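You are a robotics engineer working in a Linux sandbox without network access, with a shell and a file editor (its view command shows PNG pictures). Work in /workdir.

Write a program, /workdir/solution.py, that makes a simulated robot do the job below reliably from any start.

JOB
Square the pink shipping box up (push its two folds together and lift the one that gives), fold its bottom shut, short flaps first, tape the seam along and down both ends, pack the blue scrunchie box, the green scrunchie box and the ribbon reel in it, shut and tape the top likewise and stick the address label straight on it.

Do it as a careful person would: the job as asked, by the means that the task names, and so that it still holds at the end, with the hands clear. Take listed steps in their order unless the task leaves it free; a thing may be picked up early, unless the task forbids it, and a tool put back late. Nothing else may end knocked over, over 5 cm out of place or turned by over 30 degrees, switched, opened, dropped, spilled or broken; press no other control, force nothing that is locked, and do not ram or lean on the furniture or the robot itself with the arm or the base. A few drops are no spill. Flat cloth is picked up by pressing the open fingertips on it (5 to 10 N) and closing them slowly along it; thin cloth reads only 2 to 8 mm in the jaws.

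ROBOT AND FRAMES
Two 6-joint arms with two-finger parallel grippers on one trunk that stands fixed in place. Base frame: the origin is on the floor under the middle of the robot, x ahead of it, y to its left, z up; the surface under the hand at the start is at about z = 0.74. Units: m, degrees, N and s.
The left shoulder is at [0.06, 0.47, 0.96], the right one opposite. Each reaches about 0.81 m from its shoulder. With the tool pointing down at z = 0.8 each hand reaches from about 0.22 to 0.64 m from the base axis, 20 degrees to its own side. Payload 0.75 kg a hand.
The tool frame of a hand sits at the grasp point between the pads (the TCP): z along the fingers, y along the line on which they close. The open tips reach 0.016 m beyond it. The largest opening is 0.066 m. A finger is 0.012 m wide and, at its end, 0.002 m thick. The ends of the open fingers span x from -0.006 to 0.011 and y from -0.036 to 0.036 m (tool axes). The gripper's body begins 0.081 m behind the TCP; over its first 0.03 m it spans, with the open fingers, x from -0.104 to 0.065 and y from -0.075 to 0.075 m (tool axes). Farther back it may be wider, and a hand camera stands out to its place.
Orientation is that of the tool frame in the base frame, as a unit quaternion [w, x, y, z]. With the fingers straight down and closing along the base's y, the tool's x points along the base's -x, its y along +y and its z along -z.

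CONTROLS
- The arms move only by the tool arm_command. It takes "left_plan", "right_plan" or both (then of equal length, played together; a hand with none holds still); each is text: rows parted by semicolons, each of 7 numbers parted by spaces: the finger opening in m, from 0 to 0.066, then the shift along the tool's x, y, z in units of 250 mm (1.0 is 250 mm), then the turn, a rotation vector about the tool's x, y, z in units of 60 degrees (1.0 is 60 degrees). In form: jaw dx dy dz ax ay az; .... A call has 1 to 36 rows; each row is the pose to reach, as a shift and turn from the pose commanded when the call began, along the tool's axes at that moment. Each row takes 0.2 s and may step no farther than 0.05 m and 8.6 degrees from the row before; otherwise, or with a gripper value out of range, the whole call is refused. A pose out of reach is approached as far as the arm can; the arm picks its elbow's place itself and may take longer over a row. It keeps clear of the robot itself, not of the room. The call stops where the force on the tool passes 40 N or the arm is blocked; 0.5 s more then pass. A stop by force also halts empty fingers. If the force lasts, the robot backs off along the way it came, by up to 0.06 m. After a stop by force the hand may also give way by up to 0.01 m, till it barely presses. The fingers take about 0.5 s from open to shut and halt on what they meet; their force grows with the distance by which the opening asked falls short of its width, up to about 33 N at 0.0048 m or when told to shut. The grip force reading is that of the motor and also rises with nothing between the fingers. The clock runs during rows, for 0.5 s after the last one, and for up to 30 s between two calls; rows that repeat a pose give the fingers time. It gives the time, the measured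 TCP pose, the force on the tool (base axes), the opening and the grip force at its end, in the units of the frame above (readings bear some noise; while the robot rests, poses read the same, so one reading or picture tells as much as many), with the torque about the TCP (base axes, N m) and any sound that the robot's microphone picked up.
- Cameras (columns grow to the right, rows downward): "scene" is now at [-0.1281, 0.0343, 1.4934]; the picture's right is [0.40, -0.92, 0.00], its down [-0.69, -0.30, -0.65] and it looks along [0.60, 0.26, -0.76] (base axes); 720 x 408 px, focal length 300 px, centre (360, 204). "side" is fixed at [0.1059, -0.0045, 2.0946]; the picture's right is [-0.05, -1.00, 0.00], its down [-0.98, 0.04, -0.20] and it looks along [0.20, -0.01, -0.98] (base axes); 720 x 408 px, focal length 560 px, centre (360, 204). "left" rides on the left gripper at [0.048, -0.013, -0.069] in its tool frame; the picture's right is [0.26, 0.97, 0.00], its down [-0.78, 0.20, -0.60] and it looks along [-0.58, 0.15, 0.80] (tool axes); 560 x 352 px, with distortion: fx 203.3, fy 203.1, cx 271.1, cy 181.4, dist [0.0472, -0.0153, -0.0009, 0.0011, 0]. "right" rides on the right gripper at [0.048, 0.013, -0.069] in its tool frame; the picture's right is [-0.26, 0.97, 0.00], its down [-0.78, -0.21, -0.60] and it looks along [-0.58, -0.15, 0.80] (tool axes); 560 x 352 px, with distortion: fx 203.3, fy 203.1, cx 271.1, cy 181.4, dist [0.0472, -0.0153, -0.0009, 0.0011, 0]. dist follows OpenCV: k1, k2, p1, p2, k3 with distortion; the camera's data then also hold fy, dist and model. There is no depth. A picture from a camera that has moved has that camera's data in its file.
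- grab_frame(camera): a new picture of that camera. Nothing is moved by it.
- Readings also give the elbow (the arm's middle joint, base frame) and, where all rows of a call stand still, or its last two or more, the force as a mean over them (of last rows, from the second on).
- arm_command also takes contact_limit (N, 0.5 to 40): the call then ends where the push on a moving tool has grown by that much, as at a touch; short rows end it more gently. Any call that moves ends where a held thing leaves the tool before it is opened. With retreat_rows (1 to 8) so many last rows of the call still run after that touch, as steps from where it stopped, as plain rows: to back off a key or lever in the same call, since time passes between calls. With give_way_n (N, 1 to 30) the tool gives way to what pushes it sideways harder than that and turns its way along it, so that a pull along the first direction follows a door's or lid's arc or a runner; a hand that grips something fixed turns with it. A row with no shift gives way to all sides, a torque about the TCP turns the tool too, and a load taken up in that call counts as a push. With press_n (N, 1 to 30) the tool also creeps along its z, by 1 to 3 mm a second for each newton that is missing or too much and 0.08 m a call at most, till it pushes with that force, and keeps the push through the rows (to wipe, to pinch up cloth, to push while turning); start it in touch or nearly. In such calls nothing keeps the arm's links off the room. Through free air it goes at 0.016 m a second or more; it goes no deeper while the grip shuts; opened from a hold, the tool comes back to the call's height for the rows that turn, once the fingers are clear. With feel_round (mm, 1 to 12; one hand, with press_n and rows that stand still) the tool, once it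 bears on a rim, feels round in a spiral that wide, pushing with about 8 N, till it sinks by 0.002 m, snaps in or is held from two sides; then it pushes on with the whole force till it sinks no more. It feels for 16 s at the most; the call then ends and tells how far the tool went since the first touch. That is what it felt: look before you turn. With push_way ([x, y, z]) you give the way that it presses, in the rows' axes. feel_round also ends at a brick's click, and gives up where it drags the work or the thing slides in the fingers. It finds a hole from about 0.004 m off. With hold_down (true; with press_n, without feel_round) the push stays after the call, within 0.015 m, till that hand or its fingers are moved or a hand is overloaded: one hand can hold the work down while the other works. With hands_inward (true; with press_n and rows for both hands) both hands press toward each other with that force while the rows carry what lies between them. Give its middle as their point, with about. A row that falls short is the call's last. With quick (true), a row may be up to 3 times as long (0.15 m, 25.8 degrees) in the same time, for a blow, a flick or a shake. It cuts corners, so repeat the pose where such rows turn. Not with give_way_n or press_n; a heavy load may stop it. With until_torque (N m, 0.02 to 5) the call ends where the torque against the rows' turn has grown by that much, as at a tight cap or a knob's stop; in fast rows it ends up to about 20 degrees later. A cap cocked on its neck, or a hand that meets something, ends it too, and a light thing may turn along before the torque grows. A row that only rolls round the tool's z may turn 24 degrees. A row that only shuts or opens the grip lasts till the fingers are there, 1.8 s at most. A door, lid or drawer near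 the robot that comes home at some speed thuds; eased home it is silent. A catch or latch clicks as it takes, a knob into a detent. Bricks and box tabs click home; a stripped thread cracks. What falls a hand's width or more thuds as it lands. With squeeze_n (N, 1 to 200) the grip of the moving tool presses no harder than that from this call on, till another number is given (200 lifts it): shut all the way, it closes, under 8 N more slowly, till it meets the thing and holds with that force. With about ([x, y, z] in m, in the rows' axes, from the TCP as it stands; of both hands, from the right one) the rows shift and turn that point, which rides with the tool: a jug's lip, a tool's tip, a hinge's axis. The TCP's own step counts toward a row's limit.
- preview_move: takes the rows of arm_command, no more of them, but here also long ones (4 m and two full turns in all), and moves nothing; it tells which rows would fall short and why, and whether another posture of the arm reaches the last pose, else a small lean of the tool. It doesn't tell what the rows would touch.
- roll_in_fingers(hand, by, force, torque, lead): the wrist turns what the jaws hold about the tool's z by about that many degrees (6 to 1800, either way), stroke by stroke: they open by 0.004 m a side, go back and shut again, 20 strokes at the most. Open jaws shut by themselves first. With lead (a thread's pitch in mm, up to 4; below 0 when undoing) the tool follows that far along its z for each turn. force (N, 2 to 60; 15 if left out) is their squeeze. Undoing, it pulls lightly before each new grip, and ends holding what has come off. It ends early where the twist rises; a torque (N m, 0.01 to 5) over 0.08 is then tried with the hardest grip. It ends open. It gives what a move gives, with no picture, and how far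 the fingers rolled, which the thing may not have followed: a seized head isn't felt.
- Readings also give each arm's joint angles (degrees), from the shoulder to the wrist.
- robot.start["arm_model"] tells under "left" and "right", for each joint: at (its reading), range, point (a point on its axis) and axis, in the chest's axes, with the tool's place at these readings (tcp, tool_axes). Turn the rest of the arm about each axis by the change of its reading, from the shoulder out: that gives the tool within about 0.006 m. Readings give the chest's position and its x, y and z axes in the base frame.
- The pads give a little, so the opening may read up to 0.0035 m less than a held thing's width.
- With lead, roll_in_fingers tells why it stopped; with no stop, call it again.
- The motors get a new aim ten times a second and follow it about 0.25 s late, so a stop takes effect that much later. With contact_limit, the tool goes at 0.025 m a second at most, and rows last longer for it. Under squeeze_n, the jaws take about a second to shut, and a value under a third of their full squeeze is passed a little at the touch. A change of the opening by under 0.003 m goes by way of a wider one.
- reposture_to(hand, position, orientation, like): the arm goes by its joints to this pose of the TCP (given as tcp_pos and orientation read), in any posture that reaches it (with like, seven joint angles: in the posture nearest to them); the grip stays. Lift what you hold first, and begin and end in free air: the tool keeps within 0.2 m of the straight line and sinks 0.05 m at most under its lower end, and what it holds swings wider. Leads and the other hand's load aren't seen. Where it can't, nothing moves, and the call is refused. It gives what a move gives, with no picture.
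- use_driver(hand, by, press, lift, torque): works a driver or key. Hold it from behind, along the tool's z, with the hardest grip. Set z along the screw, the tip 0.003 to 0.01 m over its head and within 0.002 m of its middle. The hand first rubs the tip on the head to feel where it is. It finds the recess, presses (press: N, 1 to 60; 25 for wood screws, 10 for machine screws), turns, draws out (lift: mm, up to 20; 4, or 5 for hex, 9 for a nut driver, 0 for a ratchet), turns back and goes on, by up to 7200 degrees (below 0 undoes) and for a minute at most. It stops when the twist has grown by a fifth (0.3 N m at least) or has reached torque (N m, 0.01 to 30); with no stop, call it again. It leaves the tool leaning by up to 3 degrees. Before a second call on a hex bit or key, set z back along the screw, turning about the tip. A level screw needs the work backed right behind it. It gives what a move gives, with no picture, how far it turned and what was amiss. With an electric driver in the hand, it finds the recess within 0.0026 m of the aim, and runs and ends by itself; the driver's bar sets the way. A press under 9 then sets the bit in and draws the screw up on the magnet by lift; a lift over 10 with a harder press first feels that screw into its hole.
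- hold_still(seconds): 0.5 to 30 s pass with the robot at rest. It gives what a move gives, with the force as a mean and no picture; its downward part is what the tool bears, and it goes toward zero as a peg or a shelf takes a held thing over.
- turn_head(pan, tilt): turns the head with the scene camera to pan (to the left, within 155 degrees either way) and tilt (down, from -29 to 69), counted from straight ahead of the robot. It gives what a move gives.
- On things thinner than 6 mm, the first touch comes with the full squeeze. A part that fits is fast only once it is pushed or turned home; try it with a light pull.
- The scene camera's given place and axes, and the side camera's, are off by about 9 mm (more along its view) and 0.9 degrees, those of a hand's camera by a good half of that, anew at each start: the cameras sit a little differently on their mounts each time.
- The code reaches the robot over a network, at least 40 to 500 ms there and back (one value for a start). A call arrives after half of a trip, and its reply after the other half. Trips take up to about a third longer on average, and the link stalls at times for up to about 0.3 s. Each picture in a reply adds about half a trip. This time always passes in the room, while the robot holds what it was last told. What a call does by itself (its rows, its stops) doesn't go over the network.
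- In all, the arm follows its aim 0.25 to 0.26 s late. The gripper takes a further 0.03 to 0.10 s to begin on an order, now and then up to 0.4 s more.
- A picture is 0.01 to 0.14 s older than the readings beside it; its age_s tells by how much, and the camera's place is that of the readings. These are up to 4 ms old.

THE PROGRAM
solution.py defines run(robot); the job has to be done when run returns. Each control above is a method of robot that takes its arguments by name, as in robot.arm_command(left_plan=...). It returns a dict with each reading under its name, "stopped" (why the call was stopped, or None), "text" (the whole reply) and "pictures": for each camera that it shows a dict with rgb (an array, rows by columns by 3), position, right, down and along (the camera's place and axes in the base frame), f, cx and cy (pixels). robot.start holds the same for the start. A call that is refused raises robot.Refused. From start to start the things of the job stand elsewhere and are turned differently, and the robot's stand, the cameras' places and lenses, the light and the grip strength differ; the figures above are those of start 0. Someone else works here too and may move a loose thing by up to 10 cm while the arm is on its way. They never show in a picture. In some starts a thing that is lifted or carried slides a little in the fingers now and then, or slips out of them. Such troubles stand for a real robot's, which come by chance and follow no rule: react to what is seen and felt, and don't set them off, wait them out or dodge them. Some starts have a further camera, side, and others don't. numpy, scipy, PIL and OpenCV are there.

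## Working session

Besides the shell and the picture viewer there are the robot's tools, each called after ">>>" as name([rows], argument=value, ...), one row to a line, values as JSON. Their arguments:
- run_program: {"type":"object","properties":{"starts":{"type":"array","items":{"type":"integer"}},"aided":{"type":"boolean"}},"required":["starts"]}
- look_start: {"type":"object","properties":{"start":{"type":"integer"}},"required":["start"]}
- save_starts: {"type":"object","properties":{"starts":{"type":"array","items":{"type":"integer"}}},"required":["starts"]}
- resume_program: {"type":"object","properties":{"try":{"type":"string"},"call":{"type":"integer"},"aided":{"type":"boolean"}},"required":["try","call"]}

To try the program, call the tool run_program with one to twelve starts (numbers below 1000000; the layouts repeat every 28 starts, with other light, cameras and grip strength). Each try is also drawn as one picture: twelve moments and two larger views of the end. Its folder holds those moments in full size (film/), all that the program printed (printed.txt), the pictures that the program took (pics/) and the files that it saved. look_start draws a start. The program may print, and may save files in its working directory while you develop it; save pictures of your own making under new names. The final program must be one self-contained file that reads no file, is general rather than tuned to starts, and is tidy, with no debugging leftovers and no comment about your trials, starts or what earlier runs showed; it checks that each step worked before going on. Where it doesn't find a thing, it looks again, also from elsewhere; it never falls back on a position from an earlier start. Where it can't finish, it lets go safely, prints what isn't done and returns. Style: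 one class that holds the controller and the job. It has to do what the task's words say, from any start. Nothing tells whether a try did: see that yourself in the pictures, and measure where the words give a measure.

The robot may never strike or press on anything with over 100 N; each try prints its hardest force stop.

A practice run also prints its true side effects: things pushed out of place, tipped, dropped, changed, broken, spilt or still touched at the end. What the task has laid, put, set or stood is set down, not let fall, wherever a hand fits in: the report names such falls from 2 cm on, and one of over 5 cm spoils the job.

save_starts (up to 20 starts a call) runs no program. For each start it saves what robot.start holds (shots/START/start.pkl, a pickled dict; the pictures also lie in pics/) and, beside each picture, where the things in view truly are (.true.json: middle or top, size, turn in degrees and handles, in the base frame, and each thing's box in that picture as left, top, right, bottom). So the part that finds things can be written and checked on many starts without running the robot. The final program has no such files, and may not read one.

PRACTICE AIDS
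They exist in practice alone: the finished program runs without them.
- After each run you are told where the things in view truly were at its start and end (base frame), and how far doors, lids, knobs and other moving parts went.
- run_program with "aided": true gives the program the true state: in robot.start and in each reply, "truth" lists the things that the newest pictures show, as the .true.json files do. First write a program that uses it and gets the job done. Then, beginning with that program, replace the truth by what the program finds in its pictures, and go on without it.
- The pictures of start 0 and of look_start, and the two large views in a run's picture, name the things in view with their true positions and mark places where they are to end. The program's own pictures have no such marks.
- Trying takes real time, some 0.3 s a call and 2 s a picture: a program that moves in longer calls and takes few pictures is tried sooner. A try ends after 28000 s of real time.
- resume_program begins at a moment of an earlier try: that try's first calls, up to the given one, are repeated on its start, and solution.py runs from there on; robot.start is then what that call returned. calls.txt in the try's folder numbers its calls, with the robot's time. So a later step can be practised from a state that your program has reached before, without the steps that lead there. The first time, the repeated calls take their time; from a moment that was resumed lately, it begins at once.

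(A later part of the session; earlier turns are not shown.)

```bash
cd /workdir/dev; cat p5_open.py p3_look.py
```

```text
    # ------------------------------------------------------------------ opening the box

    def fold_poses(self, flat, heights, gaps, angle=0.0):
        """Poses of the shut fingers at the flat box's folds, the right one raised on its arc by angle.
        They lean so that a corner of their tips bears on each crease: only there does a push open the box."""
        e, n = heading(flat[2]), heading(flat[2] + 90)
        c, corner = vec(*flat[:2], TABLE), vec(-0.002, 0, 0.016)
        lean, aside = np.interp(angle, (24, 48), (21, 28)), np.interp(flat[2], (-110, -75), (0.4, 0.1))
        left, right = tool(sin(lean) * e - cos(lean) * UP + aside * n, x=-e), tool(-sin(14) * e - cos(14) * UP, x=e)
        arc = SHORT * ((cos(angle) - 1) * e + sin(angle) * UP)
        return ((c - (0.18 + gaps[0]) * e + (0.011 * sin(lean) + heights[0]) * UP - left @ corner, left),
                (c + (0.18 + gaps[1]) * e + arc + (0.011 * sin(14) + heights[1]) * UP - right @ corner, right))

    def flap_grip(self, place, slant):
        """Pose of the right hand on the upper near flap of the opened box, as it lies, and the pose before that."""
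        e, n = heading(place[2]), heading(place[2] + 90)
        p = vec(*place[:2], TABLE + 0.008) + SHORT * (cos(place[3]) * e + sin(place[3]) * UP) - 0.105 * n
        R = tool(cos(28) * heading(place[2] + 90 + slant) - sin(28) * UP, y=UP)
        return (p - 0.036 / cos(slant) * heading(place[2] + 90 + slant) + 0.003 * UP, R), (p, R)

    def flap_slant(self, place):
        """The room for the right hand at the opened box's flap, and the best slant to come in at."""
        return max((min(self.fits("right", self.flap_grip(place, slant), jaw=0.055, ignore=("flat box", "table")), 0.02)
                    - 1e-4 * abs(slant - 58), slant) for slant in (58, 50, 42))

    def room_to_open(self, flat):
        """The least room that the hands have to open the flat box at this place and to take it up."""
        poses = zip(HANDS, *(self.fold_poses(flat, (0, 0), (gap, gap)) for gap in (0.012, -0.008)))
        room = min(self.fits(hand, way, jaw=0, ignore=("flat box", "table"), stretch=0.57) for hand, *way in poses)
        front = flat[:2] - 0.075 * heading(flat[2])[:2]
        return room if room < -0.01 else min(room, self.flap_slant(vec(*front, flat[2], 27))[0])

    def flat_gap(self, flat):
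        """How far the flat box at this place keeps from other things and from the table's ends."""
        rim = [(u, v, 0.0) for u in np.linspace(-0.18, 0.18, 19) for v in np.linspace(-0.123, 0.123, 13)]
        rim = vec(*flat[:2], 0.75) + np.array(rim) @ rz(flat[2]).T
        gaps = [gap_to(wall, rim).min() for name, walls in self.walls.items() if name not in ("flat box", "table") for wall in walls]
        return min(*gaps, self.leaflet + 0.01 - rim[:, 0].max(), flat[0] - self.edges[0] - 0.09)

    def pressing(self, hand, lean, flat, height):
        """Pose of shut fingers over that hand's end of the flat box."""
        along, top = (-0.15, 0.7473) if hand == "left" else (0.06, 0.7535)
        spot = vec(*flat[:2], top + height + 0.0055 * sin(lean)) + along * heading(flat[2])
        home = unit((SHOULDER[hand] - spot) * (1, 1, 0))
        R = tool(-cos(lean) * UP - sin(lean) * home, x=home)
        return spot - R @ TIP, R, 0.0

    def flat_goal(self, yaws):
        """Where to slide the flat box so that both hands can work on it."""
        flat = self.things["flat box"]
        least = min(self.flat_gap(flat), 0.008)

        def merit(goal):
            gaps = [self.flat_gap(flat + part * (goal - flat)) - least for part in (0.3, 0.6)]
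            crowding = min(self.flat_gap(goal) - 0.012, 0) + 0.5 * min(*gaps, 0)
            room = np.clip(self.room_to_open(goal), -0.05, 0.02) if crowding > -0.02 else -0.05
            return room + crowding - np.linalg.norm((goal - FLAT_PLACE) * (0.05, 0.05, 0.0004))

        return max((vec(*goal) for goal in product(np.arange(0.35, 0.45, 0.015), np.arange(-0.26, -0.05, 0.015), yaws)), key=merit)

    def slide_flat(self, leans, goal):
        """Slides the flat box under the fingertips of the hands whose leans are given."""
        def poses(*steps):
            flat = self.things["flat box"]
            return {h: [self.pressing(h, lean, flat + part * (goal - flat), height) for part, height in steps] for h, lean in leans.items()}

        self.jaw.update(dict.fromkeys(leans, 0.0))
        self.bring(**{hand: way[0] for hand, way in poses((0, 0.05)).items()})
        if self.sees_flat(leans):
            self.go(**poses((0, 0.012), (0, -0.004), (0.33, -0.004), (0.67, -0.004), (1, -0.004), (1, 0.05)), speed=0.055)
            self.put_on_map("flat box", goal)
            if self.sees_flat(leans):
                return
        self.withdraw(*HANDS)
        self.survey("flat box")

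    def sees_flat(self, hands):
        """Measures the flat box with these hands' cameras; true if it is about where it was thought to be."""
        was = self.things["flat box"]
        views = [self.look(hand) for hand in hands]
        place, _, agree = fit([(view, *THINGS["flat box"][4][0]) for view in views], was, (0.01, 0.01, 3), (24, 12, 6, 3, 2))
        if agree.mean() < 0.3 or np.linalg.norm(place[:2] - was[:2]) > 0.03:
            return False
        self.put_on_map("flat box", place)
        return True

    def place_flat(self):
        """Slides the flat box to where it is opened."""
        for _ in range(4):
            flat = self.things["flat box"]
            goal = self.flat_goal(FLAT_PLACE[2] + vec(0, -7, 7))
            if abs(flat[2] - goal[2]) < 6 and self.room_to_open(flat) > min(0.012, self.room_to_open(goal) - 0.004):
                return
            leans = [lean for lean in (10, 20, 30, 40) if self.fits(
                "left", [self.pressing("left", lean, place, 0) for place in (flat, goal)], jaw=0, ignore=("flat box", "table")) > 0.004]
            if leans:
                self.slide_flat({"left": leans[0], "right": 0}, goal)
            else:
                self.slide_flat({"right": 0}, self.flat_goal([flat[2]]))

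    def open_flat(self, attempt):
        """Pushes the flat box's folds together and lifts the one that gives, so far that the box stays open."""
        push, height = ((15, 0.005), (20, 0.0035), (22, 0.006))[attempt % 3]
        self.survey("flat box", *ITEMS, "gun")
        self.clear_table()
        self.place_flat()
        self.save("c")
        self.jaw.update(left=0.0, right=0.0)
        self.bring(*self.fold_poses(self.things["flat box"], (0.05, 0.05), (0.01, 0.01)))
        if not self.sees_flat(HANDS):
            raise Failed("the flat box is no longer where it was")
        flat = self.things["flat box"]
        e = heading(flat[2])
        self.both([self.fold_poses(flat, (over, over), (0.007, 0.009)) for over in (0.015, -0.005)], speed=0.04)
        heights = vec(-0.005, self.short("right")[2] - 0.005 + height)

        def poses(gap, push, angle=0.0):
            left, right = self.fold_poses(flat, heights, (0.007, gap), angle)
            return (*left, 0.0, 0.6 * push * e), (*right, 0.0, -push * e)

        self.both([poses(0.009, 0), poses(0.005, 0)], speed=0.03)
        heights[1] -= self.short("right")[2]
        self.both([poses(-0.009, 0), poses(-0.009, push)], speed=0.03)
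        before = self.span()
        self.note("pushed")
        gave = self.both([poses(-0.009, push, angle) for angle in range(3, 25, 3)], speed=0.02) and 0.005 < before - self.span() < 0.02
        self.note("lifted %.1f" % (1e3 * (before - self.span())))
        if not gave:
            self.both([poses(-0.009, 4), poses(0.009, 0)], speed=0.06)
            raise Failed("the flat box's fold does not give")
        self.both([poses(-0.009, 8, angle) for angle in (33, 48, 60, 68)], speed=0.1)
        self.wait(4)
        self.note("raised")
        p = self.aim("right")[0]
        self.go(left=(None, None, None, FREE), right=[(p + 0.016 * e + 0.006 * UP, None, None, FREE), (p + 0.06 * e + 0.06 * UP,)], speed=0.05)
        self.shift("left", 0.1 * UP - 0.015 * e)
        self.walls["flat box"] = [(*flat, 0.36, 0.246, 0.82)]
        self.park(*HANDS)
        self.box = self.see_box(lying_carton, vec(*(flat[:2] - 0.075 * e[:2]), flat[2], 26), (0.015, 0.015, 4, 8))
        if self.box[3] < 15:
            raise Failed("the box has fallen flat again")

    def stand_up(self, attempt):
        """Takes the opened box by a bottom flap and stands it on its top flaps."""
        if attempt:
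            self.box = self.see_box(lying_carton, self.box, (0.015, 0.015, 4, 4))
        slant = self.flap_slant(self.box)[1]
        before, _ = self.flap_grip(self.box, slant)
        self.jaw["right"] = 0.055
        self.bring(right=(before[0] + 0.06 * UP, before[1]))
        self.box = self.see_box(lying_carton, self.box, (0.01, 0.01, 3, 3), ("scene", "right"))
        before, (p, R) = self.flap_grip(self.box, slant)
        self.go(right=[before, (p, R)], speed=0.06)
        if not self.clasp("right", 0.001, 0.012):
            self.go(right=[(None, None, 0.055)] * 2 + [before], speed=0.06)
            raise Failed("the fingers missed the bottom flap")
        self.note("flap w%.1f" % (1e3 * self.width("right")))
        place = vec(*STANDING_PLACE, self.box[3])
        e, n = heading(place[2]), heading(place[2] + 90)
        down = vec(*place[:2], TABLE + 0.226) + SHORT / 2 * heading(place[2] + place[3])
        hanging = tool(-cos(slant) * UP - sin(slant) * e, y=n)
        self.carry("right", "box", 0.001, [(p + 0.1 * UP,), (p + 0.16 * UP,), (down + 0.035 * UP, hanging)], speed=0.1, turn=25)
        self.note("hanging")
        self.carry("right", "box", 0.001, [(down - 0.003 * UP,)], speed=0.04)
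        self.note("down")
        back = down - 0.06 * hanging[:, 2]
        self.go(right=[(None, None, 0.03)] * 2 + [(back,), (back + 0.05 * UP,)], speed=0.08)
        del self.things["flat box"], self.walls["flat box"]
        self.set_box(place)
        self.park("right")
        self.see_standing(doubt=1.5)
    # ------------------------------------------------------------------ looking

    def look(self, camera):
        picture = self.robot.grab_frame(camera=camera)["pictures"][camera]
        view = View(camera, picture, None if camera == "scene" else self.read_joints(camera))
        view.correct(self.error[camera])
        if camera not in self.grey:
            self.grey[camera] = np.median(view.table_grey(), axis=0)
        view.grey = self.grey[camera]
        return view

    def put_on_map(self, name, place):
        self.things[name], self.walls[name] = place, footprint(name, place)
        for x, y, yaw, length, width, _ in self.walls[name] if name in (*ITEMS, "flat box") else ():
            corners = brick(x, y, yaw, length, width, 0)
            self.leaflet = max(self.leaflet, corners[corners[:, 1] < -0.02, 0].max(initial=0) + 0.005)

    def find(self, name, view):
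        """Searches a view for a thing, and notes its place."""
        layers, region, yaws, least, parts = THINGS[name]
        guess, score = view.search(layers, region, yaws)
        if score >= least:
            reaches = (4, 3, 2) if view.name == "scene" else (12, 6, 3, 2)
            self.put_on_map(name, fit([(view, *part) for part in parts], guess, (0.008, 0.008, 6), reaches)[0])
        return score >= least

    def confirm(self, name, view):
        """Measures a thing from near by, where it was last seen or wherever the view shows it.
        Of a scrunchie box the two sides will do."""
        allowed = 0.0105 if name in ITEMS[:2] else 0.0028
        for attempt in range(2):
            place, doubt, agree = fit([(view, *part) for part in THINGS[name][4]], self.things[name], (0.01, 0.01, 6), (16, 8, 4, 2))
            if agree.mean() > 0.18 and np.linalg.norm(doubt[:2]) < allowed and (name == "reel" or doubt[2] < 2):
                self.put_on_map(name, place)
                return True
            if attempt or not self.find(name, view):
                return False

    def survey(self, *names, hands=HANDS):
        """Finds things with the scene camera; for what that misses, the hands' cameras look from above."""
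        view = self.look("scene")
        missing = [name for name in names if not self.find(name, view)]
        if missing:
            self.park(*hands)
            view = self.look("scene")
            missing = [name for name in missing if not self.find(name, view)]
        for hand, x, y in (("left", 0.28, 0.2), ("left", 0.42, 0.1), ("right", 0.28, -0.15), ("right", 0.42, -0.4)):
            if missing and hand in hands:
                self.bring(**{hand: (vec(x, y, 1.04), tool(-UP, x=vec(-1, 0, 0)))})
                near = self.look(hand)
                missing = [name for name in missing if not self.find(name, near)]
                self.park(hand)
        if missing:
            raise Failed("cannot find the " + " and the ".join(missing))
        return view

    def viewpoints(self, hand, target, count):
        """Postures, as unlike each other as may be, from which the hand's camera sees the flat box."""
        options = []
        for tilt, way, far, roll in product((8, 25, 42, 55), range(0, 360, 30), (0.24, 0.32, 0.4), range(0, 360, 30)):
            along = sin(tilt) * heading(way) - cos(tilt) * UP
            R = tool(along, x=heading(roll)) @ ry(10)
            p = target - far * along - R @ vec(0.048, 0, -0.069)
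            q = inverse(hand, p, R)
            if (q is not None and 0.86 < p[2] < 1.12 and abs(q[3]) < 95 and 20 < q[4] < 112 and abs(q[5]) < 150
                    and 28 < q[2] < 130 and p[0] > 0.24 and MIRROR[hand] * p[1] < 0.12 and self.room(hand, p, R) > 0.06):
                options.append(q)
        options = np.array(options)
        chosen = [options[np.argmin(options[:, 5])]]
        while len(chosen) < count:
            apart = np.linalg.norm((options[:, None] - chosen) * (2, 2, 1.5, 1, 1.3, 0.7), axis=2).min(1)
            chosen.append(options[np.argmax(apart)])
        return sorted(chosen, key=lambda q: q[5])

    def calibrate(self, attempt):
        """Works out how far the joints and cameras are off, from pictures of the flat box and the fingertips."""
        self.jaw.update(dict.fromkeys(HANDS, OPEN))
        self.take_stock()
        views = [self.look("scene")]
        before = self.things["flat box"]
        for hand in HANDS:
            for q in self.viewpoints(hand, vec(*before[:2], TABLE), 7):
                self.travel(**{hand: q})
                views.append(self.look(hand))
            self.park(hand)
            own = [view for view in views if view.name == hand]
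            self.grey[hand] = np.median(np.vstack([view.table_grey() for view in own]), axis=0)
            for view in own:
                view.grey = self.grey[hand]
        self.survey("flat box")
        if np.abs((self.things["flat box"] - before) / (0.003, 0.003, 0.8)).max() > 1:
            raise Failed("the flat box was moved while the cameras measured it")
        part = {"left": slice(3, 15), "right": slice(15, 27), "scene": slice(27, 33)}

        def cameras(x):
            for view in views:
                view.correct(x[part[view.name]])

        def tips(view):
            return lambda x: fingertips(*forward(view.name, view.joints + x[part[view.name]][:6]))

        terms = [(view, *THINGS["flat box"][4][0]) for view in views] + [(view, dark, tips(view)) for view in views[1:]]
        arm = (1.2, 0.7, 0.7, 3, 1.3, 1.3, 4, 4, 9, 0.5, 0.5, 0.5)
        x, _, agree = fit(terms, (*before, *np.zeros(30)), (0.012, 0.012, 1.5, *arm, *arm, 6, 6, 10, 0.6, 0.6, 0.6),
                          (36, 28, 20, 12, 6, 3, 2), cameras)
        if min(np.median(agree[1:8]), np.median(agree[8:15])) < 0.35:
            raise Failed("the cameras' pictures of the flat box do not agree")
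        self.error = {camera: x[numbers] for camera, numbers in part.items()}
        for hand in HANDS:
            self.joints[hand] = self.joints[hand] + self.error[hand][:6] - self.offset[hand]
            self.offset[hand] = self.error[hand][:6]
        self.take_stock()

    def take_stock(self):
        """Maps the table and all that lies on it."""
        view = self.survey(*THINGS)
        self.edges = view.table_edges()
        self.walls["dresser"] = [(0.76, self.edges[1] + 0.43, 0, 0.8, 0.8, 0.865), (0.84, self.edges[1] + 0.46, 0, 0.8, 0.8, 1.33)]

    def see_box(self, shape, guess, spread, cameras=("scene",)):
        """Fits the opened box, given by its place and further numbers; searches round the guess if it is not there."""
        views = [self.look(camera) for camera in cameras]
        best = None
        for shift in sorted(product((0, -1, 1), repeat=3), key=lambda s: np.abs(s).sum()):
            start = vec(*guess)
            start[:3] += np.multiply(shift, (0.06, 0.06, 22))
            x, _, agree = fit([(view, pink, shape) for view in views], start, spread, (12, 8, 5, 3, 2))
            if best is None or agree.mean() > best[1]:
                best = x, agree.mean()
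            if best[1] > 0.6:
                break
        if best[1] < 0.3:
            raise Failed("the box does not look as it should")
        return best[0]

    def set_box(self, place):
        self.box = vec(*place)
        tall = self.rim() + FLAP * cos(min(self.flaps)) + 0.003
        self.walls["box"] = [(*place[:3], LONG + 2 * CARD + SHORT * abs(cos(place[3])), SHORT * sin(place[3]) + 2 * CARD, tall)]

    def see_standing(self, *cameras, doubt=1.0):
        """Measures the standing box; gives how far it lies from where it was thought to be."""
        was = self.box
        self.set_box(self.see_box(lambda place: standing_carton(place, self.upright, self.flaps), was,
                                  doubt * vec(0.01, 0.01, 3, 2), cameras or ("scene",)))
        return np.linalg.norm((self.box - was)[:3] * (1, 1, 0.002))

    def rim(self):
        """The height of the standing box's long upper creases."""
        return 0.838 if self.upright else 0.912

    def frame(self):
        """The standing box's middle at the height of its rim, and its long and short axes."""
        return vec(*self.box[:2], self.rim()), heading(self.box[2]), heading(self.box[2] + 90)
```

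```bash
cd /workdir/runs; ls 085_start211 | head -30; ls 085_start211/film; cat ../dev/p4_items.py
```

```text
calls.txt
ck_c.pkl
ck_cx.pkl
ck_cxx.pkl
ck_s1.pkl
film
film.png
forces.pkl
log.txt
pics
printed.txt
solution.py
view_005_scene.pkl
view_006_scene.pkl
view_009_left.pkl
view_011_left.pkl
view_013_left.pkl
view_015_left.pkl
view_017_left.pkl
view_019_left.pkl
view_021_left.pkl
view_024_right.pkl
view_026_right.pkl
view_029_right.pkl
view_031_right.pkl
view_033_right.pkl
view_035_right.pkl
view_037_right.pkl
view_039_scene.pkl
view_040_scene.pkl
00_0s.png
01_14s.png
02_37s.png
03_56s.png
04_89s.png
05_107s.png
06_138s.png
07_170s.png
08_197s.png
09_225s.png
10_263s.png
11_304s.png
    # ------------------------------------------------------------------ the things to pack

    def item_grip(self, name, place, side, hold, tilt):
        """Pose of a hand that holds an item across, leans over toward the bearing side and tilts across that."""
        m, (lean, off) = heading(side), hold
        R = turned(tilt * m) @ tool(-cos(lean) * UP - sin(lean) * m, x=m)
        tip = vec(*place[:2], 0.753) if name == "reel" else vec(*place[:2], 0.76 - 0.00025 * abs(tilt)) - off * m
        return tip - R @ TIP, R

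    def item_grips(self, hand, name, place, holds, least=0.004):
        """The grips (side, hold, tilt) with which a hand can take an item at a place, each after its merit, best first."""
        found = []
        for side, hold in product(range(0, 360, 20) if name == "reel" else (place[2], place[2] + 180), holds):
            for tilt in (0, -7, 7) if name == "reel" else (0, -7, 7, -15, 15):
                p, R = self.item_grip(name, place, side, hold, tilt)
                room = self.fits(hand, [(p, R), (p + 0.06 * UP, R)], jaw=0.06, ignore=(name, "table"), stretch=0.585)
                if room > least:
                    cost = 2e-5 * abs(self.posture(hand, p, R)[5]) + 1e-3 * HOLDS.index(hold) + 3e-4 * abs(tilt)
                    cost += 0.01 * sum(np.linalg.norm(p - q) < 0.015 and np.linalg.norm(turn_of(R.T @ S)) < 6 for q, S in self.missed)
                    found.append((min(room, 0.02) - cost, (side, hold, tilt)))
                if room > 0.012 or room == -1 and not tilt and name == "reel":
                    break
        return sorted(found, reverse=True)

    def packing_grips(self, name, place, least=0.004):
        """The grips with which the left hand can take an item when its turn comes to be packed."""
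        walls = self.walls
        self.walls = {other: blocks for other, blocks in walls.items() if other not in ("flat box", *ITEMS[:ITEMS.index(name)])}
        if not self.upright:
            self.walls["box"] = [(*PACKING_PLACE, 2 * END + 0.006, SHORT + 0.013, 0.916)]
        grips = self.item_grips("left", name, place, [PACKING], least)
        self.walls = walls
        return grips

    def in_the_way(self, name):
        """Whether an item lies where the box is worked on, or where it cannot be taken for packing."""
        return beside_work(item_rim(name, self.things[name])) < -0.005 or not self.packing_grips(name, self.things[name])

    def free_spots(self, name, low):
        """Free places for an item, at least low beside the work; those that leave most room for others come first."""
        near, left = self.edges
        spots, yaws = [], [0] if name == "reel" else (0, 90, 45, 135)
        for spot in product(np.arange(near + 0.032, 0.5, 0.011), np.arange(left - 0.036, low, -0.011), yaws):
            rim = item_rim(name, vec(*spot))
            if rim[:, 0].min() > near + 0.004 and rim[:, 1].max() < left - 0.008 and beside_work(rim) > low:
                gap = min(gap_to(wall, rim).min() for other, walls in self.walls.items() if other not in (name, "table") for wall in walls)
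                if gap > 0.009:
                    spots.append((rim[:, 0].max() - 0.6 * min(rim[:, 1].min(), low + 0.12) - 0.5 * min(gap, 0.04), *spot))
        return [vec(*spot[1:]) for spot in sorted(spots)]

    def landings(self, name, hand, hold, low):
        """Places where a hand can set an item down and the left one take it again: the worth, the place and the grip."""
        for spot in self.free_spots(name, low if hand == "left" else -0.11):
            ends = self.item_grips(hand, name, spot, [hold])
            later = ends and (self.packing_grips(name, spot) if hand == "left" else self.item_grips("left", name, spot, HOLDS[:3]))
            if later:
                yield min(ends[0][0], later[0][0], 0.006) - 1e-4 * abs(later[0][1][2]), spot, ends[0][1]

    def plan_removal(self, name, low):
        """A hand, a grip, and a free place with the grip there, which leaves room for the other items.
        The right hand only brings an item to where the left one can take it."""
        was = self.things[name]
        others = [other for other in ITEMS if other != name and other in self.things]
        waiting = [other for other in others if self.in_the_way(other)]
        del self.walls[name]
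        wanted = [[item_rim(other, spot) for _, spot, _ in islice(self.landings(other, "left", PACKING, low), 24)] for other in waiting]
        options = []
        for least, hand in product((0.002, -0.005), HANDS):
            for merit, grip in self.item_grips(hand, name, was, HOLDS, least)[:3]:
                for worth, spot, end_grip in self.landings(name, hand, grip[1], low):
                    self.put_on_map(name, spot)
                    if not any(self.in_the_way(other) for other in others if other not in waiting):
                        choice = [sum(gap_to(self.walls[name][0], rim).min() > 0.011 for rim in rims) for rims in wanted if rims]
                        crowding = sum(0.02 / (1 + count)**2 for count in choice) if hand == "left" else 0
                        options.append((min(merit, 0.006) + worth - crowding, -len(options), (hand, grip, spot, end_grip)))
                    del self.walls[name]
                    if options and options[-1][0] > min(merit, 0.006) + 0.005:
                        break
                if options and max(options)[0] > 0.011:
                    break
            if options or hand == "left" and least > 0 and self.item_grips(hand, name, was, HOLDS, least):
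                break
        self.put_on_map(name, was)
        return max(options)[2] if options else None

    def take_item(self, hand, name, grip):
        """Takes an item and lifts it a little."""
        seen = self.things[name]
        p, R = self.item_grip(name, seen, *grip)
        self.jaw[hand] = OPEN
        self.bring(**{hand: (p + 0.06 * UP, R)})
        if not self.confirm(name, self.look(hand)) or np.linalg.norm(self.things[name][:2] - seen[:2]) > 0.015:
            raise Failed(f"the {name} is no longer where it was")
        side = grip[0] + (0 if name == "reel" else wrap(self.things[name][2] - grip[0], 180))
        p, R = self.item_grip(name, self.things[name], side, *grip[1:])
        self.move(hand, p + 0.03 * UP, R, speed=0.08)
        self.learn(hand)
        down = self.go(**{hand: [(p + 0.009 * UP,), (None,), (None, None, 0.059), (p,)]}, speed=0.04)
        if not down or self.short(hand)[2] > 0.008 or not self.clasp(hand, 0.028, 0.058):
            self.missed.append((p, R))
            self.go(**{hand: [(None, None, OPEN)] * 2 + [(p + 0.06 * UP,)]})
            raise Failed(f"the fingers missed the {name}")
        level = self.item_grip(name, self.things[name], side, grip[1], 0)
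        body = brick(*footprint(name, self.things[name])[0][:5], 0.034)
        self.carried[hand] = 0.04, TIP, (body - level[0]) @ level[1]
        del self.things[name], self.walls[name]
        self.carry(hand, name, 0.02, [(p + 0.05 * UP,)], speed=0.08)

    def set_down(self, hand, name, spot, grip):
        p, R = self.item_grip(name, spot, *grip)
        p = p + 0.0006 * abs(grip[2]) * UP
        self.bring(**{hand: (p + 0.05 * UP, R)})
        self.carry(hand, name, 0.02, [(p + 0.012 * UP,), (p + 0.0005 * UP,)], speed=0.05)
        self.grip(hand, 0.061)
        self.carried[hand] = None
        self.shift(hand, 0.06 * UP, speed=0.1)
        self.put_on_map(name, spot)

    def remove(self, name, hand, grip, spot, end_grip):
        self.take_item(hand, name, grip)
        self.set_down(hand, name, spot, end_grip)
        if hand == "right":
            self.park(hand)

    def clear_table(self):
        """Moves the things to pack out of the way, to where the left hand can take them later; if need be, also others."""
        moved = set()
        for _ in range(7):
            names = sorted(set(ITEMS) - moved, key=lambda name: (name == "reel", -self.things[name][1]))
            waiting = [name for name in names if self.in_the_way(name)]
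            tries = [*product(waiting, [0]), *product([name for name in names if name not in waiting], [0]), *product(waiting, [-0.02])]
            plans = ((name, self.plan_removal(name, low)) for name, low in tries if waiting)
            name, plan = next(((name, plan) for name, plan in plans if plan), (None, None))
            if not plan:
                return
            self.remove(name, *plan)
            if plan[0] == "left":
                moved.add(name)
```

View /workdir/runs/085_start211/film.png

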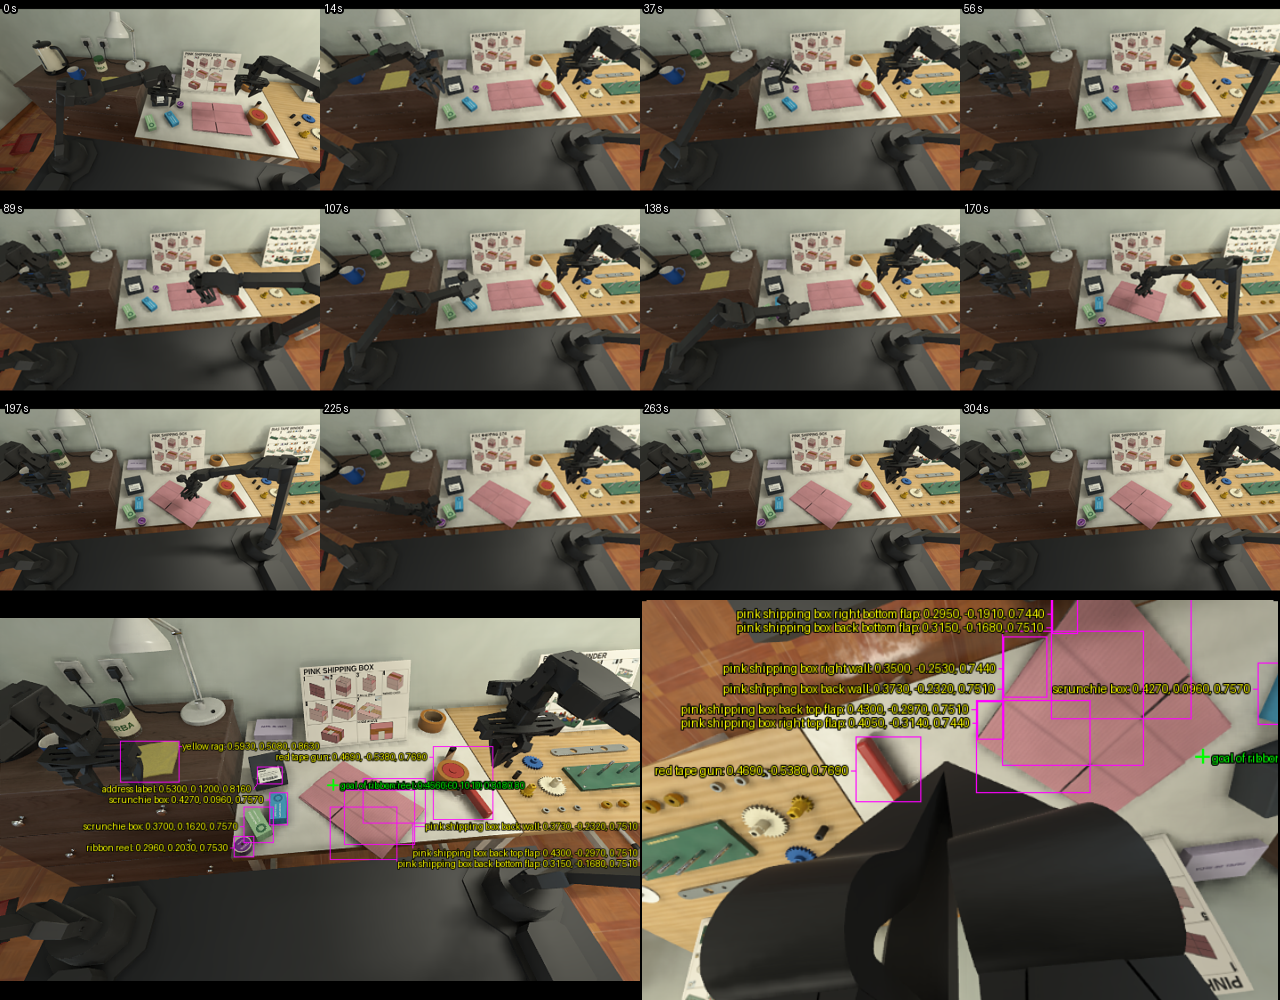

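```bash
cd /workdir/runs; grep -a -A22 "== t1 call" 085_start198/log.txt | cut -c1-200; echo; grep -a -A20 "== t1 call" 085_start216/log.txt | cut -c1-200 | head -24; ls 085_start198/film 085_start198/pics | tr '\n' ' '; sed -n 310,322p 085_start198/calls.txt | cut -c1-200
```

```text
== t1 call 298 
   #299 L[3 -1 -2] at [141 -50] true [136 -2 -48] lean 8/9 tilt 90 box 4 w22.0 
   #300 L[3 -1 -2] at [108 -19] true [122 -1 -19] lean 14/10 tilt 92 box 4 w23.0 
   #301 L[4 -1 -2] at [140 -48] true [139 1 -49] lean 10/10 tilt 92 box 4 w22.0 
   #302 L[4 -0 -1] at [99 -20] true [121 -1 -21] lean 17/10 tilt 92 box 5 w24.0  r
   #303 L[4 -0 -1] at [97 -2] true [118 -2 -4] lean 17/10 tilt 92 box 5 w24.0 
   #304 L[4 -0 -1] at [35 6] true [75 2 10] lean 29/17 tilt 85 box 5 w26.0  r r r
   #308 box [0.356 -0.167] [-65.9 89.1] ag [78] BOX [0.427 -0.136 0.790] yaw -66.0 tilt 90 Bb=90 Fb=90 Lb=89.7 Bt=90.3 Ft=90.3 Lt=90 Rt=90 Lw=88.7
   #309 L[2 3 2] at [-147 4] true [-119 1 5] lean 28/21 tilt 87 box 1 w24.0  r r r r r
   #310 L[2 3 2] at [-132 -16] true [-122 -5 -21] lean 61/61 tilt 93 box 1 w22.0 
   #311 L[2 3 2] at [-117 -16] true [-123 1 -28] lean 57/59 tilt 97 box 11 w22.7  r
   #312 L[2 3 2] at [-115 -46] true [-124 4 -58] lean 64/66 tilt 97 box 15 w22.7  r snap, r
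#313 t761 r [0.249 0.077 0.892] e [0.0 0.0 -0.0] [0.0 0.0 0.0] F [0 -18 -1] w22.7 q [89 64 43 110 -96 45]
   #313 >> stopped in row 7 (right hand): the force on the tool passed its limit at 40 N (the readings are from after the stop); the commanded pose is now the measured one
#315 t764 r [0.248 0.082 0.953] e [0.0 0.0 -0.0] [0.0 0.0 0.0] F [-0 4 -2] w22.7 q [89 62 35 109 -100 34]
   #315 >> stopped in row 4 (right hand): the force on the tool passed its limit at 40 N (the readings are from after the stop); the commanded pose is now the measured one
#317 t767 r [0.393 0.033 1.025] e [0.0 0.0 -0.0] [0.0 0.0 0.0] F [-2 -12 -4] w23.2 q [75 56 49 85 -93 38]
   #317 >> heard: snap | stopped in row 9 (right hand): the force on the tool passed its limit at 40 N (the readings are from after the stop); the commanded pose is now the measured one
#319 t769 r [0.401 0.034 1.033] e [0.0 0.0 -0.0] [0.0 0.0 0.0] F [-3 -11 -3] w23.0 q [74 55 53 80 -91 40]
   #319 >> stopped in row 4 (right hand): the force on the tool passed its limit at 40 N (the readings are from after the stop); the commanded pose is now the measured one
FAILED #319 t769 an arm does not get where it is sent travel:857 < bring:861 < return_gun:1545
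   #323 >> heard: thud
FAILED #332 t792 cannot find the gun survey:932 < take_gun:1519 < use_gun:1649

== t1 call 285 
   #286 L[3 -2 0] at [140 -49] true [135 1 -44] lean 9/10 tilt 90 box -1 w21.9 
   #287 L[3 -2 0] at [111 -20] true [121 3 -15] lean 14/10 tilt 91 box -1 w22.8  r r
   #288 L[3 -2 0] at [105 0] true [115 3 4] lean 13/9 tilt 92 box -1 w22.8  r
   #289 L[3 -2 0] at [31 7] true [30 5 10] lean 16/16 tilt 91 box -1 w22.1  r r
   #293 box [0.353 -0.171] [-67.5 88.9] ag [69] BOX [0.422 -0.137 0.790] yaw -67.0 tilt 90 Bb=90 Fb=90 Lb=89.7 Bt=90.3 Ft=90.3 Lt=90 Rt=90 Lw=88.2
   #294 L[2 -0 3] at [-150 -2] true [-151 -1 0] lean 20/20 tilt 89 box -5 w21.9  r r r r
   #295 L[2 -0 3] at [-130 -16] true [-132 2 -18] lean 61/61 tilt 91 box -5 w21.9 
#296 t752 r [0.254 0.078 0.915] e [0.0 0.0 -0.0] [0.0 0.0 0.0] F [-0 -19 -4] w22.1 q [89 65 36 111 -99 34]
   #296 >> heard: rip, snap, rip | stopped in row 4 (right hand): the force on the tool passed its limit at 40 N (the readings are from after the stop); the commanded pose is now the measured one
#298 t756 r [0.432 0.031 1.094] e [0.0 0.0 -0.0] [0.0 0.0 0.0] F [-6 -14 -7] w24.2 q [69 33 61 109 -63 47]
   #298 >> heard: snap | stopped in row 13 (right hand): the arm was blocked; the commanded pose is now the measured one
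FAILED #303 t768 the tape gun did not stay in the right hand, or it met something carry:756 < roll:1594 < tape_left_end:1624
   ERR gun [4 -2] -0.4
   gun slip [1.5 0.8][-1 1 0 -1 0] ag [84 52] gf27
   #316 box [0.351 -0.170] [-67.5 89.9] ag [82] BOX [0.422 -0.137 0.790] yaw -67.0 tilt 90 Bb=90 Fb=90 Lb=89.7 Bt=90.2 Ft=90.3 Lt=90 Rt=90 Lw=88.2
== t1x call 316 
   #317 L[28 14 5] at [137 -50] true [133 1 -43] lean 9/10 tilt 90 box -3 w21.9 
   #318 L[28 14 5] at [97 -17] true [119 5 -11] lean 6/7 tilt 91 box -30 w21.9 
   #319 L[28 14 4] at [136 -48] true [159 4 -41] lean 8/9 tilt 90 box -30 w21.9 
   #320 L[27 14 4] at [84 -18] true [121 8 -12] lean 6/7 tilt 91 box -45 w21.9 
085_start198/film: 00_0s.png 01_132s.png 02_372s.png 03_451s.png 04_661s.png 05_792s.png 06_835s.png 07_866s.png 08_900s.png 09_916s.png 10_931s.png 11_952s.png  085_start198/pics: 000_left.json 000_left.png 000_right.json 000_right.png 000_scene.json 000_scene.png 000_side.json 000_side.png 006_scene.json 006_scene.png 007_scene.json 007_scene.png 010_left.json 010_left.png 012_left.json 012_left.png 015_left.json 015_left.png 017_left.json 017_left.png 020_left.json 020_left.png 022_left.json 022_left.png 025_left.json 025_left.png 030_right.json 030_right.png 032_right.json 032_right.png 035_right.json 035_right.png 038_right.json 038_right.png 040_right.json 040_right.png 043_right.json 043_right.png 046_right.json 046_right.png 048_scene.json 048_scene.png 049_scene.json 049_scene.png 050_scene.json 050_scene.png 053_left.json 053_left.png 066_right.json 066_right.png 078_scene.json 078_scene.png 084_scene.json 084_scene.png 089_left.json 089_left.png 101_right.json 101_right.png 103_right.json 103_right.png 106_left.json 106_left.png 107_right.json 107_right.png 109_left.json 109_left.png 110_right.json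 110_right.png 113_left.json 113_left.png 114_right.json 114_right.png 126_scene.json 126_scene.png 128_scene.json 128_scene.png 129_right.json 129_right.png 137_scene.json 137_scene.png 139_scene.json 139_scene.png 140_left.json 140_left.png 141_right.json 141_right.png 149_scene.json 149_scene.png 150_left.json 150_left.png 151_right.json 151_right.png 162_scene.json 162_scene.png 169_scene.json 169_scene.png 170_right.json 170_right.png 190_right.json 190_right.png 197_scene.json 197_scene.png 199_scene.json 199_scene.png 210_scene.json 210_scene.png 225_left.json 225_left.png 226_right.json 226_right.png 228_scene.json 228_scene.png 229_scene.json 229_scene.png 230_scene.json 230_scene.png 232_scene.json 232_scene.png 243_scene.json 243_scene.png 245_scene.json 245_scene.png 247_left.json 247_left.png 253_scene.json 253_scene.png 259_left.json 259_left.png 261_scene.json 261_scene.png 263_left.json 263_left.png 269_scene.json 269_scene.png 277_left.json 277_left.png 279_scene.json 279_scene.png 281_left.json 281_left.png 287_scene.json 287_scene.png 293_left.json 293_left.png 303_scene.json 303_scene.png 309_scene.json 309_scene.png 310_right.json 310_right.png 329_right.json 329_right.png 335_scene.json 335_scene.png 337_scene.json 337_scene.png 347_scene.json 347_scene.png 359_scene.json 359_scene.png 363_scene.json 363_scene.png 365_scene.json 365_scene.png 367_right.json 367_right.png 370_right.json 370_right.png 372_scene.json 372_scene.png 374_scene.json 374_scene.png 376_scene.json 376_scene.png 378_right.json 378_right.png 381_right.json 381_right.png 383_scene.json 383_scene.png 385_scene.json 385_scene.png 392_scene.json 392_scene.png 395_scene.json 395_scene.png 397_scene.json 397_scene.png 399_right.json 399_right.png 402_right.json 402_right.png 404_scene.json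 404_scene.png 406_scene.json 406_scene.png 408_scene.json 408_scene.png 410_right.json 410_right.png 413_right.json 413_right.png 415_scene.json 415_scene.png 417_scene.json 417_scene.png 419_scene.json 419_scene.png 421_right.json 421_right.png 424_right.json 424_right.png 426_scene.json 426_scene.png 428_scene.json 428_scene.png 431_scene.json 431_scene.png 434_scene.json 434_scene.png 436_scene.json 436_scene.png 438_right.json 438_right.png 441_right.json 441_right.png 443_scene.json 443_scene.png 445_scene.json 445_scene.png 447_scene.json 447_scene.png 449_right.json 449_right.png 452_right.json 452_right.png 454_scene.json 454_scene.png 456_scene.json 456_scene.png 458_scene.json 458_scene.png 460_right.json 460_right.png 463_right.json 463_right.png 465_scene.json 465_scene.png 467_scene.json 467_scene.png 310 754.9 s arm_command
311 756.7 s arm_command
312 758.9 s arm_command
313 760.7 s arm_command
314 761.6 s reposture_to
315 763.8 s arm_command
316 764.7 s reposture_to
317 767.0 s arm_command
318 767.9 s reposture_to
319 769.1 s arm_command
320 769.2 s grab_frame
321 770.2 s arm_command
322 771.0 s reposture_to
```

```bash
cd /workdir/dev; cat p0_head.py; grep -n "^[A-Z_, ]* = " p1_see.py
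```

```text
"""Squares, tapes, packs and labels the pink shipping box."""
import re
from functools import lru_cache, partial
from itertools import islice, product

import cv2
import numpy as np
from scipy.ndimage import map_coordinates
from scipy.spatial.transform import Rotation

HANDS = ("left", "right")
TABLE = 0.74
UP = np.array([0.0, 0.0, 1.0])
FREE = np.zeros(3)  # no push
OPEN = 0.066
TIP = np.array([0.0035, 0.0, 0.016])  # the fingers' end in the tool frame

# Arms: six joints (waist, shoulder, elbow, forearm roll, wrist pitch, wrist roll), in degrees.
SHOULDER = {"left": np.array([0.06, 0.47, 0.96]), "right": np.array([0.06, -0.47, 0.96])}
MIRROR = {"left": -1, "right": 1}
JOINT_LOW = np.array([-175.0, -104, 2, -175, -105, -175])
JOINT_HIGH = np.array([175.0, 70, 178, 175, 126, 175])
FLANGE = np.array([[0.0, 0, 1], [0, 1, 0], [-1, 0, 0]])
SAG = np.array([0, 0.2, 0.08, 0.55, 0.5, 0])  # degrees per N m
GIVE = np.array([0.33, 0.16, 0.08, 0.6, 0.52, 1.0])  # degrees per N m of a push with the tool
DRAG = np.array([0.2, 0.62, 0.55, 0.28, 0.34, 0.27])  # degrees by which a moving joint trails
DRAG_PER_LOAD = np.array([0, 0.08, 0, 0, 0, 0])


class Failed(Exception):
    """A step did not work."""


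class Unreachable(Failed):
    """A pose lies beyond an arm's reach."""


class Spoilt(Failed):
    """A step went wrong in a way that trying again cannot mend."""


def vec(*parts):
    return np.array(parts, float)


def unit(v):
    v = np.asarray(v, float)
    return v / np.linalg.norm(v, axis=-1, keepdims=True)


def sin(deg):
    return np.sin(np.radians(deg))


def cos(deg):
    return np.cos(np.radians(deg))


def wrap(deg, period=360):
    return (deg + period / 2) % period - period / 2


def heading(deg):
    return vec(cos(deg), sin(deg), 0)


def bearing(v):
    return float(np.degrees(np.arctan2(v[1], v[0])))


def rx(deg):
    return np.array([[1, 0, 0], [0, cos(deg), -sin(deg)], [0, sin(deg), cos(deg)]])


def ry(deg):
    return np.array([[cos(deg), 0, sin(deg)], [0, 1, 0], [-sin(deg), 0, cos(deg)]])


def rz(deg):
    return np.array([[cos(deg), -sin(deg), 0], [sin(deg), cos(deg), 0], [0, 0, 1]])


def turned(rotvec):
    """Rotation matrix of a rotation vector in degrees."""
    return cv2.Rodrigues(np.radians(np.asarray(rotvec, float)))[0]


def turn_of(matrix):
    """Rotation vector, in degrees, of a rotation matrix."""
    return Rotation.from_matrix(matrix).as_rotvec(degrees=True)


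def tool(z, x=None, y=None):
    """Tool axes with the fingers along z and the x or the y axis as near as may be to the one given."""
    z = unit(z)
    if x is None:
        x = np.cross(y, z)
    x = unit(x - z * (z @ x))
    return np.column_stack([x, np.cross(z, x), z])


def blend(a, b, t):
    """The pose a fraction t of the way from pose a to pose b."""
    return a[0] + t * (b[0] - a[0]), a[1] @ turned(t * turn_of(a[1].T @ b[1]))


def links(hand, q):
    """Tool position and axes, elbow, wrist and joint axes of an arm."""
    side = MIRROR[hand]
    waist = rz(side * q[0])
    elbow = SHOULDER[hand] + waist @ ry(q[1]) @ vec(0.06, 0, 0.3)
    forearm = waist @ ry(q[1] + q[2] - 90)
    wrist = elbow + 0.3 * forearm[:, 0]
    pitched = forearm @ rx(side * q[3]) @ ry(q[4])
    axes = [side * UP, waist[:, 1], waist[:, 1], side * forearm[:, 0], pitched[:, 1], side * pitched[:, 0]]
    return wrist + 0.2 * pitched[:, 0], pitched @ rx(side * q[5]) @ FLANGE, elbow, wrist, np.array(axes)


def forward(hand, q):
    return links(hand, q)[:2]


def inverse(hand, p, R, like=None):
    """Joint angles for a tool pose (the solution nearest to like), or None beyond the arm's reach."""
    side, upper, fore = MIRROR[hand], np.hypot(0.06, 0.3), 0.3
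    w = p - 0.2 * R[:, 2] - SHOULDER[hand]
    d = np.linalg.norm(w)
    if not 0.05 < d < upper + fore - 2e-4:
        return None
    rise = np.degrees(np.arcsin(w[2] / d))
    q2 = 78.69 - rise - np.degrees(np.arccos((upper**2 + d * d - fore**2) / (2 * upper * d)))
    pitch = np.degrees(np.arccos((fore**2 + d * d - upper**2) / (2 * fore * d))) - rise
    m = (rz(bearing(w)) @ ry(pitch)).T @ R @ FLANGE.T
    q4, q6 = side * bearing((-m[2, 0], m[1, 0])), side * bearing((m[0, 2], m[0, 1]))
    q = vec(side * bearing(w), q2, pitch - q2 + 90, q4, np.degrees(np.arccos(np.clip(m[0, 0], -1, 1))), q6)
    if like is None:
        return q
    flipped = vec(*q[:3], wrap(q4 + 180), -q[4], wrap(q6 + 180))
    return min(q, flipped, key=lambda option: np.linalg.norm(option - like))


def within_limits(q, margin=0):
    return bool(np.all((q >= JOINT_LOW + margin) & (q <= JOINT_HIGH - margin)))


@lru_cache(maxsize=None)
def hand_points(hand, jaw):
    """Points on the hand's surface, in the tool frame."""
    def grid(x, y, z, *counts):
        return [*product(*(np.linspace(*span, count) for span, count in zip((x, y, z), counts)))]

    sections = ((0.016, -0.002, 0.009, 0.002), (0.0, -0.007, 0.013, 0.008), (-0.02, -0.016, 0.019, 0.017),
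                (-0.045, -0.033, 0.027, 0.026), (-0.07, -0.025, 0.025, 0.026))
    fingers = [(x, side * (jaw / 2 + y), z) for side in (-1, 1) for z, x0, x1, thick in sections for x in (x0, x1) for y in (0, thick)]
    camera = 0.013 * MIRROR[hand]
    return np.array(fingers + grid((-0.025, 0.022), (-0.075, 0.075), (-0.104, -0.081), 2, 7, 2)
                    + grid((-0.04, 0.025), (-0.028, 0.028), (-0.23, -0.104), 2, 2, 5)
                    + grid((-0.112, -0.05), (-0.022, 0.022), (-0.14, -0.095), 3, 2, 2)
                    + grid((0.035, 0.065), (camera - 0.012, camera + 0.012), (-0.09, -0.069), 2, 2, 2))


def gap_to(wall, points):
    """Distances of points from an upright block given as x, y, yaw, length, width and top; below 0 inside it."""
    x, y, yaw, length, width, top = wall
    beyond = np.abs((points - vec(x, y, 0)) @ rz(yaw)) - vec(length / 2, width / 2, top)
    return np.linalg.norm(np.maximum(beyond, 0), axis=-1) + np.minimum(beyond.max(-1), 0)


def joint_loads(hand, q, carried=None):
    """Torque of gravity on each joint; carried begins with a held thing's mass and its middle in the tool frame."""
    p, R, elbow, wrist, axes = links(hand, q)
    shoulder = SHOULDER[hand]
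    masses = [(0.79, shoulder + 0.65 * (elbow - shoulder), 1), (0.73, elbow + 0.63 * (wrist - elbow), 2),
              (0.8, wrist + R @ vec(-0.005, 0, 0.08), 5)]
    if carried:
        masses.append((carried[0], p + R @ carried[1], 5))
    pivots = np.array([shoulder, shoulder, elbow, wrist, wrist, wrist])
    loads = np.zeros(6)
    for mass, middle, last in masses:
        arm = middle - pivots
        loads[:last + 1] += (9.81 * mass * (arm[:, 0] * axes[:, 1] - arm[:, 1] * axes[:, 0]))[:last + 1]
    return loads


def joint_efforts(hand, q, force, point):
    """Torque that each joint needs to push with this force at a point given in the tool frame."""
    p, R, elbow, wrist, axes = links(hand, q)
    pivots = np.array([SHOULDER[hand], SHOULDER[hand], elbow, wrist, wrist, wrist])
    return (np.cross(p + R @ point - pivots, force) * axes).sum(1)
3:LONG, SHORT, CARD, FLAP = 0.21, 0.15, 0.0035, 0.075
4:CORNERS = np.array([[i, j, k] for i in (0, 1) for j in (0, 1) for k in (0, 1)], float)
336:ITEMS = ("blue box", "green box", "reel")
337:PACKING = (30, 0.023)  # a hand's lean on an item, and how far off the middle it holds it
338:HOLDS = (PACKING, (15, 0.012), (0, 0), (44, 0.023), (30, 0.04))
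339:FLAT_PLACE = np.array([0.395, -0.18, -79.0])  # the best place to open the box
340:STANDING_PLACE = np.array([0.38, -0.13, -75.0])
341:SQUARE_PLACE = np.array([0.355, -0.105, -58.0])
342:TAPING_PLACE = np.array([0.355, -0.168, -66.0])
343:PACKING_PLACE = np.array([0.335, -0.075, -90.0])
344:END = LONG / 2 + CARD  # from the box's middle to the outside of an end wall
345:GUN_GRIP = np.array([-0.045, -0.017, 0.766])  # the TCP's place on a gun that lies at the origin
346:GUN_PITCH = 55  # how steeply the fingers point down there
347:ROLLER = np.array([0.141, -0.051, 0.769])  # the middle of its roller
348:PUSH = 9  # how hard the roller is to press (N)
349:PINCH = (0.014, 0.0127)  # how far before and beside its middle the fingertips hold the label
351:THINGS = {
```

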